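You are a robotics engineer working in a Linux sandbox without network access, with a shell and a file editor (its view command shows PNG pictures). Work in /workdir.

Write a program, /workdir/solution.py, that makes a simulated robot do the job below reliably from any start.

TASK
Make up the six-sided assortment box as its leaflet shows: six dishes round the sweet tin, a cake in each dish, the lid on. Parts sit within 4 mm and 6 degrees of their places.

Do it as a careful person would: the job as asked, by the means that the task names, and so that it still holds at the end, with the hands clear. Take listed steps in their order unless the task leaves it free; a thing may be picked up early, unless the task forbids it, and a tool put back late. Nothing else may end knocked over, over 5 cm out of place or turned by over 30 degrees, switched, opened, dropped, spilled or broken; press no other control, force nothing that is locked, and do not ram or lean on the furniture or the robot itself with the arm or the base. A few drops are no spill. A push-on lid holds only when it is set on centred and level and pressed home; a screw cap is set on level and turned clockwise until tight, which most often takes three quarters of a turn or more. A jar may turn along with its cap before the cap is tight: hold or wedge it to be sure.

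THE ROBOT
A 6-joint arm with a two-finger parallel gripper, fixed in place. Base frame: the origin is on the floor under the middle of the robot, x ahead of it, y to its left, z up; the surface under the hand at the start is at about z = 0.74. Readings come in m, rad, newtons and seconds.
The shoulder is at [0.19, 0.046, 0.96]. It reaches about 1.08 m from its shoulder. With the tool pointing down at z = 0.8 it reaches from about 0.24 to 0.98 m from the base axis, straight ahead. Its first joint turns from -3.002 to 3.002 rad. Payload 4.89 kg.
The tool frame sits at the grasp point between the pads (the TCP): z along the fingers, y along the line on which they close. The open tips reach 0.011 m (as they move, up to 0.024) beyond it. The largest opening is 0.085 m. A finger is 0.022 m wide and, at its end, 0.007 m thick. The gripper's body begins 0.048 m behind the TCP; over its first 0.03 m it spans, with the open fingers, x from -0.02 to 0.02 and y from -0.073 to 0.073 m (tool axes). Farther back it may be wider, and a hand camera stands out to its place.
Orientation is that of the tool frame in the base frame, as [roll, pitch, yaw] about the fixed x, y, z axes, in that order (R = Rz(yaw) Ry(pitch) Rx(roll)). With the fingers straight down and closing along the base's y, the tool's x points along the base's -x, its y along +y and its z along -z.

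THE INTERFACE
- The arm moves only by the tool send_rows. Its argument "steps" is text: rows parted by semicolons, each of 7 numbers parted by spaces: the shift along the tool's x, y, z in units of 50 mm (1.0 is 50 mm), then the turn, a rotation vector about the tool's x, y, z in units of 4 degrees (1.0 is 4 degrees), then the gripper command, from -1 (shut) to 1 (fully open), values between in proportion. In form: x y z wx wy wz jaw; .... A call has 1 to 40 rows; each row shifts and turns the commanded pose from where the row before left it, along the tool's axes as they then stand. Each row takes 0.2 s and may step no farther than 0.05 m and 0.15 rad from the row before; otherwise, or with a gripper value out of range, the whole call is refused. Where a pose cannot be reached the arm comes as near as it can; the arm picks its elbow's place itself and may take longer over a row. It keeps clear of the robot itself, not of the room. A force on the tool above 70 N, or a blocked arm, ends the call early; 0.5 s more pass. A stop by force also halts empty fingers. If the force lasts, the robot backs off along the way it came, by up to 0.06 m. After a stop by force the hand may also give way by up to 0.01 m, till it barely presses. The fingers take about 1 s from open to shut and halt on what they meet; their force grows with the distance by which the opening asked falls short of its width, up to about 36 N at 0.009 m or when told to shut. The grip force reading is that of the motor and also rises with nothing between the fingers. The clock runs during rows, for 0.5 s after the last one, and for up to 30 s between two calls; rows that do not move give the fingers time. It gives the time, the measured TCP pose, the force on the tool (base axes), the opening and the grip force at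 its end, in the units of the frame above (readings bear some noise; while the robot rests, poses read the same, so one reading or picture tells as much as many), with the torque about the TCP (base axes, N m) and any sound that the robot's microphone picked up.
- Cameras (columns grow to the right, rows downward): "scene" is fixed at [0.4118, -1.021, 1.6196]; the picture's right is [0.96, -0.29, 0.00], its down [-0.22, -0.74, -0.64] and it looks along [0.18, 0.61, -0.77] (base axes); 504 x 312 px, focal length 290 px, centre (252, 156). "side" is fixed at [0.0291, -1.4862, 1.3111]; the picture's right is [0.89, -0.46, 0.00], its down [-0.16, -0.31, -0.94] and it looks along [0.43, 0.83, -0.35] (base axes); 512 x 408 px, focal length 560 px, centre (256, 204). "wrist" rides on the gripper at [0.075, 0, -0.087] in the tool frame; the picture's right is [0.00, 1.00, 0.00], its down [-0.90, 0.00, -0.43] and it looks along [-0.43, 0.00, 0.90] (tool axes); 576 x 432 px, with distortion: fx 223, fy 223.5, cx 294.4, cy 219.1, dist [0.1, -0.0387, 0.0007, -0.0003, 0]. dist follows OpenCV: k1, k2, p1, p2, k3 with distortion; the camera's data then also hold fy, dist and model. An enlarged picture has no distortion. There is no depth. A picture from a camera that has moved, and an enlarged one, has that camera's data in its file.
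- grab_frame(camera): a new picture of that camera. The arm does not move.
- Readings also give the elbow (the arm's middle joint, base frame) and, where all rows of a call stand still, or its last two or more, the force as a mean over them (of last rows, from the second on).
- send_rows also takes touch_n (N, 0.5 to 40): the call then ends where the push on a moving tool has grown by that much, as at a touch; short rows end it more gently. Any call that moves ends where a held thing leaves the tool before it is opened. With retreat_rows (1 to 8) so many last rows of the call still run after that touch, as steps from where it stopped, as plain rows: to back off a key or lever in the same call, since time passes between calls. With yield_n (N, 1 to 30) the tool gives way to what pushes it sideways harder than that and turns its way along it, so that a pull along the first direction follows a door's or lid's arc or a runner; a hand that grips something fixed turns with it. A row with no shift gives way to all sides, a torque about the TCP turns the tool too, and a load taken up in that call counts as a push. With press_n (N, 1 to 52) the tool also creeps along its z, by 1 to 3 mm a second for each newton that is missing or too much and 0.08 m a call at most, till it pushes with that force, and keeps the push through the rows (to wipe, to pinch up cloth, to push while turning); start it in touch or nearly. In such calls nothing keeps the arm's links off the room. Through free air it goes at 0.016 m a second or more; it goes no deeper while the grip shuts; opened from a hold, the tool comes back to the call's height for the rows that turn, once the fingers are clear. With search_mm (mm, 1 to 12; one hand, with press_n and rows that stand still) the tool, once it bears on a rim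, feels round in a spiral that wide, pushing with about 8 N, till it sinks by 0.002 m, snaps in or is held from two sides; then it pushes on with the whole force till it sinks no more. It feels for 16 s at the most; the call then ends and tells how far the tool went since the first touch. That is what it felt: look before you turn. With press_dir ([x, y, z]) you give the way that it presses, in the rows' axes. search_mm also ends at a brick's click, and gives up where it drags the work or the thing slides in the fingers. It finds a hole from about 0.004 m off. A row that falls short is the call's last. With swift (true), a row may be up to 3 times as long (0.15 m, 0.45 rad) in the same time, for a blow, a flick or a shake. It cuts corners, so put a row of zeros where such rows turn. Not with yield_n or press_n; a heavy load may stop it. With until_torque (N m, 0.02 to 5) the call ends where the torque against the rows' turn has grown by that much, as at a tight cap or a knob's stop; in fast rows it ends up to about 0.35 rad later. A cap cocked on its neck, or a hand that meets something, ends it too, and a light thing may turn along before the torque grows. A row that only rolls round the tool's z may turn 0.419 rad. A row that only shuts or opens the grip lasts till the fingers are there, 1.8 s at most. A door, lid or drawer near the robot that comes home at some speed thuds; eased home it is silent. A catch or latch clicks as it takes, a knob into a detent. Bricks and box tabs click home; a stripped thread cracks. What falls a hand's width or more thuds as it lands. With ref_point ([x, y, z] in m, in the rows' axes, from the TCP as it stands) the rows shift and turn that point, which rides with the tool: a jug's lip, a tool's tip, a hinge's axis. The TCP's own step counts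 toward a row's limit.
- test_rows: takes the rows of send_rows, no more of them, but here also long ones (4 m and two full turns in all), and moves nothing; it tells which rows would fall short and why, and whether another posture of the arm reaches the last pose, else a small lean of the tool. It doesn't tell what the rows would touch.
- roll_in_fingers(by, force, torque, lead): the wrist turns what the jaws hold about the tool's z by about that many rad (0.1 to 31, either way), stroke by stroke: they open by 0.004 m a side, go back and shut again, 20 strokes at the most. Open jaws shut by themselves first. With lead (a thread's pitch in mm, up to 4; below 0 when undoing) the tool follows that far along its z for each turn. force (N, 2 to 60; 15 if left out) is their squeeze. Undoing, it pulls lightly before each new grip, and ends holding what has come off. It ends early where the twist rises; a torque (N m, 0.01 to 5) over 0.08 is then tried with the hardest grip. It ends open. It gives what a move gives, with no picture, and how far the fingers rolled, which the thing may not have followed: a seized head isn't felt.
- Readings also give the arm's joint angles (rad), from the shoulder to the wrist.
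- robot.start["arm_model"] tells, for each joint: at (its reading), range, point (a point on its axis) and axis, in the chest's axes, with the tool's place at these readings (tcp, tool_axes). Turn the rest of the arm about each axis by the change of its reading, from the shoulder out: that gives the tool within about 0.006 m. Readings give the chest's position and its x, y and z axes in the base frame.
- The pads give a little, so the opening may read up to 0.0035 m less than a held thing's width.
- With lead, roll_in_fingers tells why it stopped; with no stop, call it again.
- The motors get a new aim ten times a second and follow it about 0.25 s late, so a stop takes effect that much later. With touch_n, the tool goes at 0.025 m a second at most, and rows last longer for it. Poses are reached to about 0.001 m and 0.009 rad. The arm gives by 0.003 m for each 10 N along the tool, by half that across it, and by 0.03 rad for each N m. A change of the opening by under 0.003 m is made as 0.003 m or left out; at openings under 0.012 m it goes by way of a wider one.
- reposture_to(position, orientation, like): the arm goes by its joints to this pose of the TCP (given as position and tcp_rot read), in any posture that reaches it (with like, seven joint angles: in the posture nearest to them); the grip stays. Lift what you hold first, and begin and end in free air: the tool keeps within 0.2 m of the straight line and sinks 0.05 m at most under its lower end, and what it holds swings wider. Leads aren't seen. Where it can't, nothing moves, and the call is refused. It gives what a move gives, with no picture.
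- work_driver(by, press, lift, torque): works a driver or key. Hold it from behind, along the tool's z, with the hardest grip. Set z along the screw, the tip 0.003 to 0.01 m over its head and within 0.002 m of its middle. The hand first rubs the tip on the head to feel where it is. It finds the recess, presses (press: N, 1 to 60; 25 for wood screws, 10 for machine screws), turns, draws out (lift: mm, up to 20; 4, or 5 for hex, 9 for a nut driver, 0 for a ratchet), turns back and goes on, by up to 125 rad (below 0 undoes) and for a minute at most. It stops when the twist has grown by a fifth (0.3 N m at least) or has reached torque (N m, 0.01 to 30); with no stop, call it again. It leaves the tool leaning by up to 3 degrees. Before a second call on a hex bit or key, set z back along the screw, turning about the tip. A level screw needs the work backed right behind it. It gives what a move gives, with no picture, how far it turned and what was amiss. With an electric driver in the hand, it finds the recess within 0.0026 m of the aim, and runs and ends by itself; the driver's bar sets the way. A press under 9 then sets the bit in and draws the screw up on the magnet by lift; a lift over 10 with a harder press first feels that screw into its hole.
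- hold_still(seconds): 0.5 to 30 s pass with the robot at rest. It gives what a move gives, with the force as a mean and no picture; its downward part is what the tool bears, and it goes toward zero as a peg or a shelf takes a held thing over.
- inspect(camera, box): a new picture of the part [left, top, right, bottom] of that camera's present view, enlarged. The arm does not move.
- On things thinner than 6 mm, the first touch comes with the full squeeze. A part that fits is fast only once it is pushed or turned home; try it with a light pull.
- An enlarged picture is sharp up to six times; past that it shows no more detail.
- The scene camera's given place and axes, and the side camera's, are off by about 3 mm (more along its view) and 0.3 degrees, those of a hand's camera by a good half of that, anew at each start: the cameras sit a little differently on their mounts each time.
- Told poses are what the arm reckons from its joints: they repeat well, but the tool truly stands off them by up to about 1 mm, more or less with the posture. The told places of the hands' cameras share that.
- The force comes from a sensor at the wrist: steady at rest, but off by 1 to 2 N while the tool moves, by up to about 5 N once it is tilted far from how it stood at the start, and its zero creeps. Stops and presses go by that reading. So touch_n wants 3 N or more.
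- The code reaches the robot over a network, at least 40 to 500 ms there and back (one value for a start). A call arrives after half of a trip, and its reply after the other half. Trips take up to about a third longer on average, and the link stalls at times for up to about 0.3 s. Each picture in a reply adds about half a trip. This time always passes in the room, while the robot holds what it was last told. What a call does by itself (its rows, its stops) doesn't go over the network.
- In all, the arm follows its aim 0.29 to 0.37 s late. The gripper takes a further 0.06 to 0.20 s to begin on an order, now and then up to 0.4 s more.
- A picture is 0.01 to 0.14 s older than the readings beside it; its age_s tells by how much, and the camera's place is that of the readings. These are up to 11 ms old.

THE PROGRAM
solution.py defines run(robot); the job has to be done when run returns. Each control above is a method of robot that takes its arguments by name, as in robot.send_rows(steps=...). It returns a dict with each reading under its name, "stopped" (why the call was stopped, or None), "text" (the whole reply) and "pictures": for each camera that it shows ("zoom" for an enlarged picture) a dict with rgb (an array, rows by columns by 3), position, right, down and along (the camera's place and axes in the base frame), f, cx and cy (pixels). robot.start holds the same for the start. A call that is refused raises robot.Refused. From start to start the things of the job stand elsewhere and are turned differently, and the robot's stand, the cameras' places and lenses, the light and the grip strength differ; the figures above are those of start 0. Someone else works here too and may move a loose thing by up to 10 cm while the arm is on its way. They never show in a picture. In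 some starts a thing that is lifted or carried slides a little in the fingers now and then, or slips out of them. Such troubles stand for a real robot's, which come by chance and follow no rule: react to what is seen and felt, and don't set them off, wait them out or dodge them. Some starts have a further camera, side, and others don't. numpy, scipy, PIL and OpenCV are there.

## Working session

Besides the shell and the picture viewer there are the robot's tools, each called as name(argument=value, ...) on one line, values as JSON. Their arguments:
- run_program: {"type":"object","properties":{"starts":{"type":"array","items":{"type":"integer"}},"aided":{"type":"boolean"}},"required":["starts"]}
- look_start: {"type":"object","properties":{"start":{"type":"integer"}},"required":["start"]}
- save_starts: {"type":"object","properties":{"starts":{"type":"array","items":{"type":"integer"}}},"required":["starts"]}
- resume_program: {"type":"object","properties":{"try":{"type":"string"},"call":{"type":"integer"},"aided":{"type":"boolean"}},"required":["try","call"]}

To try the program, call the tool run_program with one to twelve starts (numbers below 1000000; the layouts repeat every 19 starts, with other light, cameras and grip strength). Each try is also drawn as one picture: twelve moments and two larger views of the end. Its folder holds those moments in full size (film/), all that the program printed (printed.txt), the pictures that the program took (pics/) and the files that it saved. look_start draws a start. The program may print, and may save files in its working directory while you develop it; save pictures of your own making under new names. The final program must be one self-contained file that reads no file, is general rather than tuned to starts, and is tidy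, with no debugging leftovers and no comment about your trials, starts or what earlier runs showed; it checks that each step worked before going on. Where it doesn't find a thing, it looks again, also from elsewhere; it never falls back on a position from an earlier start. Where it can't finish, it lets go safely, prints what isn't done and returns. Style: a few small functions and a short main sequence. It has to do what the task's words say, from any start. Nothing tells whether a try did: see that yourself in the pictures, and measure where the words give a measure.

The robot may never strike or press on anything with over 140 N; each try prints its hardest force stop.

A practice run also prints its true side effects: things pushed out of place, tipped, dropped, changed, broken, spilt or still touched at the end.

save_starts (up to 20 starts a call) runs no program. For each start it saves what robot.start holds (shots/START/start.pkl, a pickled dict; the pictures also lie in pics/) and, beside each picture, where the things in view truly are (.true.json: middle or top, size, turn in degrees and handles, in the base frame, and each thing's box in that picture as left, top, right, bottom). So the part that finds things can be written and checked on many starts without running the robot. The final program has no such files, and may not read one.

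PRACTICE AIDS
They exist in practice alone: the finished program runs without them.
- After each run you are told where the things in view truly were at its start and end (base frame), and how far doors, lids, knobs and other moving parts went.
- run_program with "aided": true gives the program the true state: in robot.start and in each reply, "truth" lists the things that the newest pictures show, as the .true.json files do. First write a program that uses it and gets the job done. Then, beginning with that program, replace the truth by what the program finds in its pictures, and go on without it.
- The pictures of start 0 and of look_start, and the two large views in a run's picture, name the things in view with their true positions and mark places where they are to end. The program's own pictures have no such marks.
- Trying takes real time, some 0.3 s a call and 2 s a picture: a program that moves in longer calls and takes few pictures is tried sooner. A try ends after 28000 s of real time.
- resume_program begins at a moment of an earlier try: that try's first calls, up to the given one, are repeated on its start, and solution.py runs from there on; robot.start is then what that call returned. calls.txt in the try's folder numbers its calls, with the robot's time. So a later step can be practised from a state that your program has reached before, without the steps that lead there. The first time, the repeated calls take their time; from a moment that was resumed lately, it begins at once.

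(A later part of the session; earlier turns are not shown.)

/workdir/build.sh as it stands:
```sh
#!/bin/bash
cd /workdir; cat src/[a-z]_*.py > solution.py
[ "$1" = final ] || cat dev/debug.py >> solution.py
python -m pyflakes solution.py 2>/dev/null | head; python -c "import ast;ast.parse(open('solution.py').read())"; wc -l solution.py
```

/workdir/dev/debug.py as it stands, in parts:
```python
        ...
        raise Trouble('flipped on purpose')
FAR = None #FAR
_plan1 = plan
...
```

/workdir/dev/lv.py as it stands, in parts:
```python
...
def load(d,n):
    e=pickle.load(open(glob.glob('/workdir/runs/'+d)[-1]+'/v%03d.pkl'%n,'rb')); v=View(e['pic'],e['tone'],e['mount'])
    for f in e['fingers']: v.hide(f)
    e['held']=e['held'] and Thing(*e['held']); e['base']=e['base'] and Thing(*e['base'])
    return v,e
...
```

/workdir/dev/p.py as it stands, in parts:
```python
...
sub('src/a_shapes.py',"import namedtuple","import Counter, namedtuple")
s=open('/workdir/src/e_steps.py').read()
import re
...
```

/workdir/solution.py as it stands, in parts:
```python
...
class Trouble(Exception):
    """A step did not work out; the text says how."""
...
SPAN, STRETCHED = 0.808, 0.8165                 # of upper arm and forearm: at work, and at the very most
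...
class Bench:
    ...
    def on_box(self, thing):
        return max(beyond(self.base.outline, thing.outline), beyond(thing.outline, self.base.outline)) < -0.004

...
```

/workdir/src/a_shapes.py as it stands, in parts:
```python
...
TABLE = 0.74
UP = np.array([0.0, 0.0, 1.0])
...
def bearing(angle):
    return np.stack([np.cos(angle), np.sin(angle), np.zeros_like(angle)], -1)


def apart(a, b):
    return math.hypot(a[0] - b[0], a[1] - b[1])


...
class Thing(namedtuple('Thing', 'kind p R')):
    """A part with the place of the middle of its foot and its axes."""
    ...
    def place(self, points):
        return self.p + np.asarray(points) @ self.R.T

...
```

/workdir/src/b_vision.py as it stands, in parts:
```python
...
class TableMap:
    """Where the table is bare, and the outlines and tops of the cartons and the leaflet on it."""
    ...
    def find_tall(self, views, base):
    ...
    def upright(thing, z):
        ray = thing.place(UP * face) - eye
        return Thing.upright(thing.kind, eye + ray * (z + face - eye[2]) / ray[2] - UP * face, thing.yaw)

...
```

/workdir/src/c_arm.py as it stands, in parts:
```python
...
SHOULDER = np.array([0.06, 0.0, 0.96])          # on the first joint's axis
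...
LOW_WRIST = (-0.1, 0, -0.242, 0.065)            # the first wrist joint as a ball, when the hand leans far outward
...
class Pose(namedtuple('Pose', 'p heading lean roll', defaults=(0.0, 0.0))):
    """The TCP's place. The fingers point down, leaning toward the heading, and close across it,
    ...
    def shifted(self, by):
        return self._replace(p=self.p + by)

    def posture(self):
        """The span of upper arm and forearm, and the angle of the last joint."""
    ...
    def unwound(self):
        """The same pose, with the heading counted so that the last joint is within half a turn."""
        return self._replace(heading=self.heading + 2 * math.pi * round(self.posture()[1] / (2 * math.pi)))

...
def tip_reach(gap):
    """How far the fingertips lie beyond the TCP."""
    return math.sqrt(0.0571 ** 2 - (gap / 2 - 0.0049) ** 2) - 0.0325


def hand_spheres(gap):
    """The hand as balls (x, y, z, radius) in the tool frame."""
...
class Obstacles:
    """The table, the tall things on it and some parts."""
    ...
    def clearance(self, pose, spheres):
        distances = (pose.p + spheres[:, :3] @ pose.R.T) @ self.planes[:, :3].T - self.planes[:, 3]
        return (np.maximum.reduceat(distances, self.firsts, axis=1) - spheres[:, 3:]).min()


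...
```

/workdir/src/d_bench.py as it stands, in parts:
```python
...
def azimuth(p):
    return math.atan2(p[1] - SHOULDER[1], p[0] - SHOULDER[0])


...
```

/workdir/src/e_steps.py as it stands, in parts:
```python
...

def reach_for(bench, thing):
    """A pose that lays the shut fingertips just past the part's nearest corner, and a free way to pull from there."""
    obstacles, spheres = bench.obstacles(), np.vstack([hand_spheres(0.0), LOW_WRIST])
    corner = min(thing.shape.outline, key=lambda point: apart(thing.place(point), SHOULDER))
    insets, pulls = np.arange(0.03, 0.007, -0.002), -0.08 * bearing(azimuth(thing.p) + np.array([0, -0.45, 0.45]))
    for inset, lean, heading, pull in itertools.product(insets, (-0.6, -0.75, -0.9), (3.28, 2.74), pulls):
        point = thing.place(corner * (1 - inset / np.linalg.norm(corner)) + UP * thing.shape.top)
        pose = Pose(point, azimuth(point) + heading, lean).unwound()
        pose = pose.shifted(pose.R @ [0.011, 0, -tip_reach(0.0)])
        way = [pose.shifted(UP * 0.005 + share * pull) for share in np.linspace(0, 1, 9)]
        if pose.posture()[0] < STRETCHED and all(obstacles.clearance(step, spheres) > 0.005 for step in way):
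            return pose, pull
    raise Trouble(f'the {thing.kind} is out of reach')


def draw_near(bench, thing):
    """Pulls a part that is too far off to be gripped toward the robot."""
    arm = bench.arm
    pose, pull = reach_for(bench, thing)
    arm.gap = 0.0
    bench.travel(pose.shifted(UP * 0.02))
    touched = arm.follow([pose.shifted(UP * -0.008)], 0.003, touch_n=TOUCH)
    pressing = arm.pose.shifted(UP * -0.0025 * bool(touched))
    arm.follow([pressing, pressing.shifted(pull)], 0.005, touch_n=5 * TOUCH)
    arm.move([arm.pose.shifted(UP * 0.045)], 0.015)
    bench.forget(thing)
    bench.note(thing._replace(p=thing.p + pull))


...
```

run_program(starts=[19,24], aided=true)

```text
start 19: the program ran to its end; ended at 1037 s after 544 calls; force stops 0; side effects: none; picture: runs/048_start19/film.png
truly, at the start (base frame, m): assortment box base middle [0.811, -0.381, 0.752], turned -94.0 degrees; wedge dish middle [0.597, -0.171, 0.749], turned 66.0 degrees; wedge dish middle [0.528, 0.0, 0.749], turned 147.0 degrees; wedge dish middle [0.733, -0.123, 0.749], turned 84.0 degrees; wedge dish middle [0.719, 0.049, 0.749], turned -70.0 degrees; wedge dish middle [0.89, -0.146, 0.749], turned -79.0 degrees; wedge dish middle [0.87, 0.008, 0.749], turned 106.0 degrees; lotus cake middle [0.583, -0.328, 0.755], turned 160.0 degrees; mung bean cake middle [0.531, -0.761, 0.755], turned -84.0 degrees; taro cake middle [0.497, -0.364, 0.755], turned -162.0 degrees; lotus cake middle [0.61, -0.439, 0.761], turned 158.0 degrees; mung bean cake middle [0.478, -0.48, 0.755], turned -153.0 degrees; taro cake middle [0.522, -0.678, 0.755], turned -97.0 degrees; round sweet tin middle [0.83, -0.674, 0.762], turned -88.0 degrees; assortment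 box lid middle [0.83, -0.635, 0.778], turned -60.0 degrees; flat sweet carton middle [0.79, 0.22, 0.785], turned 0.0 degrees
truly, at the end (base frame, m): assortment box base middle [0.808, -0.371, 0.752], turned -97.0 degrees; wedge dish middle [0.781, -0.306, 0.754], turned 24.0 degrees; wedge dish middle [0.835, -0.435, 0.754], turned -156.0 degrees; wedge dish middle [0.877, -0.379, 0.754], turned -97.0 degrees; wedge dish middle [0.765, -0.427, 0.754], turned 143.0 degrees; wedge dish middle [0.849, -0.314, 0.754], turned -37.0 degrees; wedge dish middle [0.738, -0.362, 0.754], turned 84.0 degrees; lotus cake middle [0.733, -0.363, 0.764], turned 143.0 degrees; mung bean cake middle [0.763, -0.431, 0.764], turned -97.0 degrees; taro cake middle [0.778, -0.302, 0.764], turned -157.0 degrees; lotus cake middle [0.883, -0.38, 0.764], turned 144.0 degrees; mung bean cake middle [0.852, -0.311, 0.764], turned -157.0 degrees; taro cake middle [0.836, -0.44, 0.764], turned -96.0 degrees; round sweet tin middle [0.807, -0.37, 0.767], turned -95.0 degrees; assortment box lid middle [0.808, -0.37, 0.79], turned -36.0 degrees; cake board middle [0.631, -0.56, 0.743], turned -90.0 degrees
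Part 2: the dish no longer lies where it was.
Part 6: the move was stopped: stopped in row 11: the held thing left the tool; the commanded pose is now the measured one.
t 1036 views 192 packed 14
err d0.7/0 d1.6/0 d0.7/1 d0.7/1 d0.9/0 d0.6/1 t1.4/0 l0.6/1 m1.1/0 t0.7/0 l1.3/0 m0.2/0 t1.3/1 l1.0/1

start 24: the program ran to its end; ended at 1122 s after 590 calls; force stops 0; side effects: none; picture: runs/048_start24/film.png
truly, at the start (base frame, m): assortment box base middle [0.752, 0.093, 0.752], turned -88.0 degrees; wedge dish middle [0.472, 0.282, 0.749], turned -90.0 degrees; wedge dish middle [0.559, 0.481, 0.749], turned 30.0 degrees; wedge dish middle [0.691, 0.318, 0.749], turned 107.0 degrees; wedge dish middle [0.718, 0.502, 0.749], turned -77.0 degrees; wedge dish middle [0.827, 0.339, 0.749], turned 74.0 degrees; wedge dish middle [0.987, 0.433, 0.749], turned -136.0 degrees; lotus cake middle [0.504, 0.112, 0.755], turned 172.0 degrees; mung bean cake middle [0.582, -0.224, 0.761], turned -90.0 degrees; taro cake middle [0.496, -0.077, 0.755], turned -126.0 degrees; lotus cake middle [0.504, -0.17, 0.755], turned -111.0 degrees; mung bean cake middle [0.494, 0.001, 0.755], turned -49.0 degrees; taro cake middle [0.504, -0.258, 0.755], turned 114.0 degrees; round sweet tin middle [0.428, -0.216, 0.762], turned 95.0 degrees; assortment box lid middle [0.78, -0.185, 0.778], turned -60.0 degrees; cake board middle [0.582, -0.11, 0.743], turned -90.0 degrees
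truly, at the end (base frame, m): assortment box base middle [0.752, 0.094, 0.752], turned -89.0 degrees; wedge dish middle [0.787, 0.155, 0.754], turned -29.0 degrees; wedge dish middle [0.716, 0.154, 0.754], turned 31.0 degrees; wedge dish middle [0.822, 0.096, 0.754], turned -89.0 degrees; wedge dish middle [0.682, 0.094, 0.754], turned 91.0 degrees; wedge dish middle [0.718, 0.033, 0.754], turned 151.0 degrees; wedge dish middle [0.987, 0.433, 0.749], turned -136.0 degrees; lotus cake middle [0.504, 0.112, 0.755], turned 172.0 degrees; mung bean cake middle [0.582, -0.224, 0.761], turned -90.0 degrees; taro cake middle [0.496, -0.077, 0.755], turned -126.0 degrees; lotus cake middle [0.504, -0.17, 0.755], turned -111.0 degrees; mung bean cake middle [0.494, 0.001, 0.755], turned -49.0 degrees; taro cake middle [0.504, -0.258, 0.755], turned 114.0 degrees; round sweet tin middle [0.428, -0.216, 0.762], turned 95.0 degrees; assortment box lid middle [0.78, -0.185, 0.778], turned -60.0 degrees
Part 2: the dish no longer lies where it was.
Part 6: the dish is out of reach.
Part 6: the dish is out of reach.
Part 6: the dish is out of reach.
Part 6: the dish is out of reach.
Part 6: the dish is out of reach.
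Part 6: the dish is out of reach.
Part 6: the dish is out of reach.
Part 6: the dish is out of reach.
Part 6: the dish is out of reach.
Part 6: the dish is out of reach.
Part 6: the dish is out of reach.
Part 6: the dish is out of reach.
Part 6: the dish is out of reach.
Part 6: the dish is out of reach.
Not done: the dish could not be put in its place. Still to pack: dish, tin, lotus, mung, taro, lotus, mung, taro, lid
t 1122 views 251 packed 5
err d0.8/0 d1.1/0 d0.1/0 d1.2/0 d0.2/0 d70.1/0 t448.4/0 l323.4/21 m334.4/20 t320.3/23 l174.1/21 m223.3/20 t313.4/23 l280.4/29
```

```bash
cd /workdir && grep -A1 -m1 "> draw_near" runs/048_start24/log.txt; cat > dev/t24.py <<'E'
exec(open('/workdir/dev/lv.py').read())
vs=[]
for n in range(1,30):
    v,e=load('048_start24',n)
    if e['who']=='sweep' and e['base'] is not None and len(vs)<6: vs.append(v); base=e['base']
tm=TableMap(vs,[]); tm.find_tall(vs,base); tall=tm.tall
for o,h in tm.tall: print(o[:,:2].min(0).round(2).tolist(),o[:,:2].max(0).round(2).tolist(),h)
pickle.dump((tall,tuple(base)),open('dev/tall24.pkl','wb'))
thing=Thing.upright('dish',[.987,.433,TABLE],math.radians(-46))
spheres=np.vstack([hand_spheres(0.0), LOW_WRIST])
for corner in sorted(thing.shape.outline, key=lambda point: apart(thing.place(point), SHOULDER))[:2]:
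  for inset, lean, heading in itertools.product((.03,.016), (-.6,-0.9,), (3.28, 2.74)):
    point = thing.place(corner * (1 - inset / np.linalg.norm(corner)) + UP * thing.shape.top)
    pose = Pose(point, azimuth(point) + heading, lean).unwound()
    pose = pose.shifted(pose.R @ [0.011, 0, -tip_reach(0.0)])
    print('%.3f'%inset,lean,heading,'%.4f'%pose.posture()[0],*('%.4f'%min(Obstacles(tall,[]).clearance(pose.shifted(UP*.005-s*.08*bearing(azimuth(thing.p)+a)),spheres) for s in np.linspace(0,1,9)) for a in (0,-.45,.45)))
E
python3 dev/t24.py
```

```text
 439.7 > draw_near dish(987.2 432.5 z0.0 y-45.6 t0.0)
 439.7 ! draw_near the dish is out of reach
[0.54, -0.6] [0.98, -0.4] 0.835
[0.55, 0.6] [0.99, 0.8] 0.835
[0.92, -0.12] [1.17, 0.34] 1.01
0.030 -0.6 3.28 0.7632 -0.0296 -0.0184 -0.0463
0.030 -0.6 2.74 0.7749 -0.0092 0.0001 -0.0235
0.030 -0.9 3.28 0.7290 -0.0315 -0.0283 -0.0440
0.030 -0.9 2.74 0.7467 -0.0011 0.0021 -0.0102
0.016 -0.6 3.28 0.7547 -0.0383 -0.0312 -0.0523
0.016 -0.6 2.74 0.7664 -0.0189 -0.0126 -0.0290
0.016 -0.9 3.28 0.7205 -0.0409 -0.0409 -0.0461
0.016 -0.9 2.74 0.7382 -0.0104 -0.0104 -0.0156
0.030 -0.6 3.28 0.7815 0.0076 0.0187 -0.0219
0.030 -0.6 2.74 0.7931 0.0274 0.0274 0.0027
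0.030 -0.9 3.28 0.7472 0.0055 0.0153 -0.0208
0.030 -0.9 2.74 0.7647 0.0274 0.0274 0.0145
0.016 -0.6 3.28 0.7719 0.0168 0.0274 -0.0120
0.016 -0.6 2.74 0.7835 0.0274 0.0274 0.0150
0.016 -0.9 3.28 0.7376 0.0141 0.0215 -0.0085
0.016 -0.9 2.74 0.7552 0.0274 0.0274 0.0266
```

```bash
cd /workdir && python3 - <<'E'
s=open('src/e_steps.py').read()
a=s.index('def reach_for'); b=s.index('def draw_near')
s=s[:a]+'''def reach_for(bench, thing):
    """A pose that lays the shut fingertips just past a near corner of the part, and a free way to pull from there."""
    obstacles, spheres = bench.obstacles(), np.vstack([hand_spheres(0.0), LOW_WRIST])
    corners = sorted(thing.shape.outline, key=lambda point: apart(thing.place(point), SHOULDER))[:3]
    pulls = [pull for pull in -0.08 * bearing(azimuth(thing.p) + np.array([0, -0.45, 0.45]))
             if not bench.on_box(thing._replace(p=thing.p + pull))]
    insets, leans, headings = np.arange(0.03, 0.007, -0.002), (-0.6, -0.75, -0.9), (3.28, 2.74)
    for inset, corner, lean, heading, pull in itertools.product(insets, corners, leans, headings, pulls):
        point = thing.place(corner * (1 - inset / np.linalg.norm(corner)) + UP * thing.shape.top)
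        pose = Pose(point, azimuth(point) + heading, lean).unwound()
        pose = pose.shifted(pose.R @ [0.011, 0, -tip_reach(0.0)])
        way = [pose.shifted(UP * 0.005 + share * pull) for share in np.linspace(0, 1, 9)]
        if pose.posture()[0] < STRETCHED and all(obstacles.clearance(step, spheres) > 0.005 for step in way):
            return pose, pull
    raise Trouble(f'the {thing.kind} is out of reach')


'''+s[b:]
open('src/e_steps.py','w').write(s)
E
./build.sh && sed -i "s/FAR = None #FAR/FAR = 0.79 #FAR/" solution.py
```

```text
1592 solution.py
```

run_program(starts=[24,27], aided=true)

```text
start 24: the program ran to its end; ended at 819 s after 500 calls; force stops 0; side effects: none; picture: runs/049_start24/film.png
truly, at the start (base frame, m): assortment box base middle [0.752, 0.093, 0.752], turned -88.0 degrees; wedge dish middle [0.472, 0.282, 0.749], turned -90.0 degrees; wedge dish middle [0.559, 0.481, 0.749], turned 30.0 degrees; wedge dish middle [0.691, 0.318, 0.749], turned 107.0 degrees; wedge dish middle [0.718, 0.502, 0.749], turned -77.0 degrees; wedge dish middle [0.827, 0.339, 0.749], turned 74.0 degrees; wedge dish middle [0.987, 0.433, 0.749], turned -136.0 degrees; lotus cake middle [0.504, 0.112, 0.755], turned 172.0 degrees; mung bean cake middle [0.582, -0.224, 0.761], turned -90.0 degrees; taro cake middle [0.496, -0.077, 0.755], turned -126.0 degrees; lotus cake middle [0.504, -0.17, 0.755], turned -111.0 degrees; mung bean cake middle [0.494, 0.001, 0.755], turned -49.0 degrees; taro cake middle [0.504, -0.258, 0.755], turned 114.0 degrees; round sweet tin middle [0.428, -0.216, 0.762], turned 95.0 degrees; assortment box lid middle [0.78, -0.185, 0.778], turned -60.0 degrees; cake board middle [0.582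, -0.11, 0.743], turned -90.0 degrees
truly, at the end (base frame, m): assortment box base middle [0.751, 0.093, 0.752], turned -89.0 degrees; wedge dish middle [0.785, 0.154, 0.754], turned -29.0 degrees; wedge dish middle [0.715, 0.153, 0.754], turned 31.0 degrees; wedge dish middle [0.821, 0.095, 0.754], turned -89.0 degrees; wedge dish middle [0.716, 0.032, 0.754], turned 151.0 degrees; wedge dish middle [0.681, 0.091, 0.754], turned 91.0 degrees; wedge dish middle [0.786, 0.033, 0.754], turned -149.0 degrees; lotus cake middle [0.826, 0.094, 0.764], turned 152.0 degrees; mung bean cake middle [0.714, 0.027, 0.764], turned -88.0 degrees; taro cake middle [0.712, 0.157, 0.764], turned -88.0 degrees; lotus cake middle [0.676, 0.092, 0.764], turned -88.0 degrees; mung bean cake middle [0.787, 0.159, 0.764], turned -29.0 degrees; taro cake middle [0.791, 0.03, 0.764], turned 94.0 degrees; round sweet tin middle [0.751, 0.094, 0.767], turned 95.0 degrees; assortment box lid middle [0.75, 0.092, 0.79], turned -89.0 degrees; cake board middle [0.582, -0.11, 0.743], turned -90.0 degrees
Part 1: the move was stopped: stopped in row 15: the held thing left the tool; the commanded pose is now the measured one.
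Part 11: the move was stopped: stopped in row 5: the held thing left the tool; the commanded pose is now the measured one.
t 819 views 169 packed 14
err d0.8/0 d0.2/0 d0.1/0 d0.8/0 d1.1/0 d1.1/0 t1.0/0 l0.3/1 m0.5/0 t0.5/1 l0.3/1 m0.8/1 t1.9/3 l1.4/0

start 27: the program ran to its end; ended at 1091 s after 620 calls; force stops 0; side effects: none; picture: runs/049_start27/film.png
truly, at the start (base frame, m): assortment box base middle [0.816, -0.133, 0.752], turned -88.0 degrees; wedge dish middle [0.66, 0.152, 0.749], turned -84.0 degrees; wedge dish middle [0.427, 0.194, 0.749], turned -97.0 degrees; wedge dish middle [0.585, 0.007, 0.749], turned -3.0 degrees; wedge dish middle [0.82, 0.3, 0.749], turned -89.0 degrees; wedge dish middle [0.905, 0.11, 0.749], turned -93.0 degrees; wedge dish middle [1.032, 0.279, 0.749], turned 57.0 degrees; lotus cake middle [0.75, 0.067, 0.755], turned 57.0 degrees; mung bean cake middle [0.511, -0.427, 0.755], turned 17.0 degrees; taro cake middle [0.477, -0.224, 0.755], turned 130.0 degrees; lotus cake middle [0.507, -0.108, 0.755], turned -50.0 degrees; mung bean cake middle [0.552, 0.112, 0.755], turned -19.0 degrees; taro cake middle [0.599, -0.195, 0.76], turned 55.0 degrees; round sweet tin middle [0.814, -0.462, 0.762], turned -53.0 degrees; assortment box lid middle [0.83, -0.385, 0.778], turned -60.0 degrees; cake board middle [0.632, -0.31, 0.743], turned -90.0 degrees
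truly, at the end (base frame, m): assortment box base middle [0.816, -0.132, 0.752], turned -88.0 degrees; wedge dish middle [0.85, -0.071, 0.754], turned -28.0 degrees; wedge dish middle [0.783, -0.193, 0.754], turned 152.0 degrees; wedge dish middle [0.886, -0.13, 0.754], turned -88.0 degrees; wedge dish middle [0.747, -0.133, 0.754], turned 92.0 degrees; wedge dish middle [0.779, -0.073, 0.754], turned 32.0 degrees; wedge dish middle [0.855, -0.191, 0.754], turned -148.0 degrees; lotus cake middle [0.892, -0.128, 0.764], turned 32.0 degrees; mung bean cake middle [0.781, -0.198, 0.764], turned 92.0 degrees; taro cake middle [0.857, -0.193, 0.764], turned 152.0 degrees; lotus cake middle [0.741, -0.134, 0.764], turned -27.0 degrees; mung bean cake middle [0.852, -0.066, 0.764], turned -28.0 degrees; taro cake middle [0.776, -0.068, 0.764], turned 32.0 degrees; round sweet tin middle [0.816, -0.131, 0.767], turned -51.0 degrees; assortment box lid middle [0.816, -0.132, 0.79], turned -88.0 degrees; cake board middle [0.632, -0.31, 0.743], turned -90.0 degrees
Part 12: the mung is not in the fingers.
Part 12: the move was stopped: stopped in row 5: the held thing left the tool; the commanded pose is now the measured one.
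t 1090 views 219 packed 14
err d0.4/0 d1.4/0 d0.4/0 d1.7/0 d0.8/0 d1.9/0 t1.0/0 l1.7/0 m0.8/0 t0.5/0 l0.6/1 m0.3/0 t2.9/0 l0.0/0
```

```bash
cd /workdir && ./build.sh final && cp solution.py dev/final_050.py && rm -rf dev/bak5 && cp -r src dev/bak5 && awk 'length>120' solution.py | wc -l && python3 -m pyflakes solution.py 2>&1 | head; grep -n "open(\|pickle\|truth\|imwrite\|DEBUG" solution.py
```

```text
1432 solution.py
0
python3.13: No module named pyflakes
```

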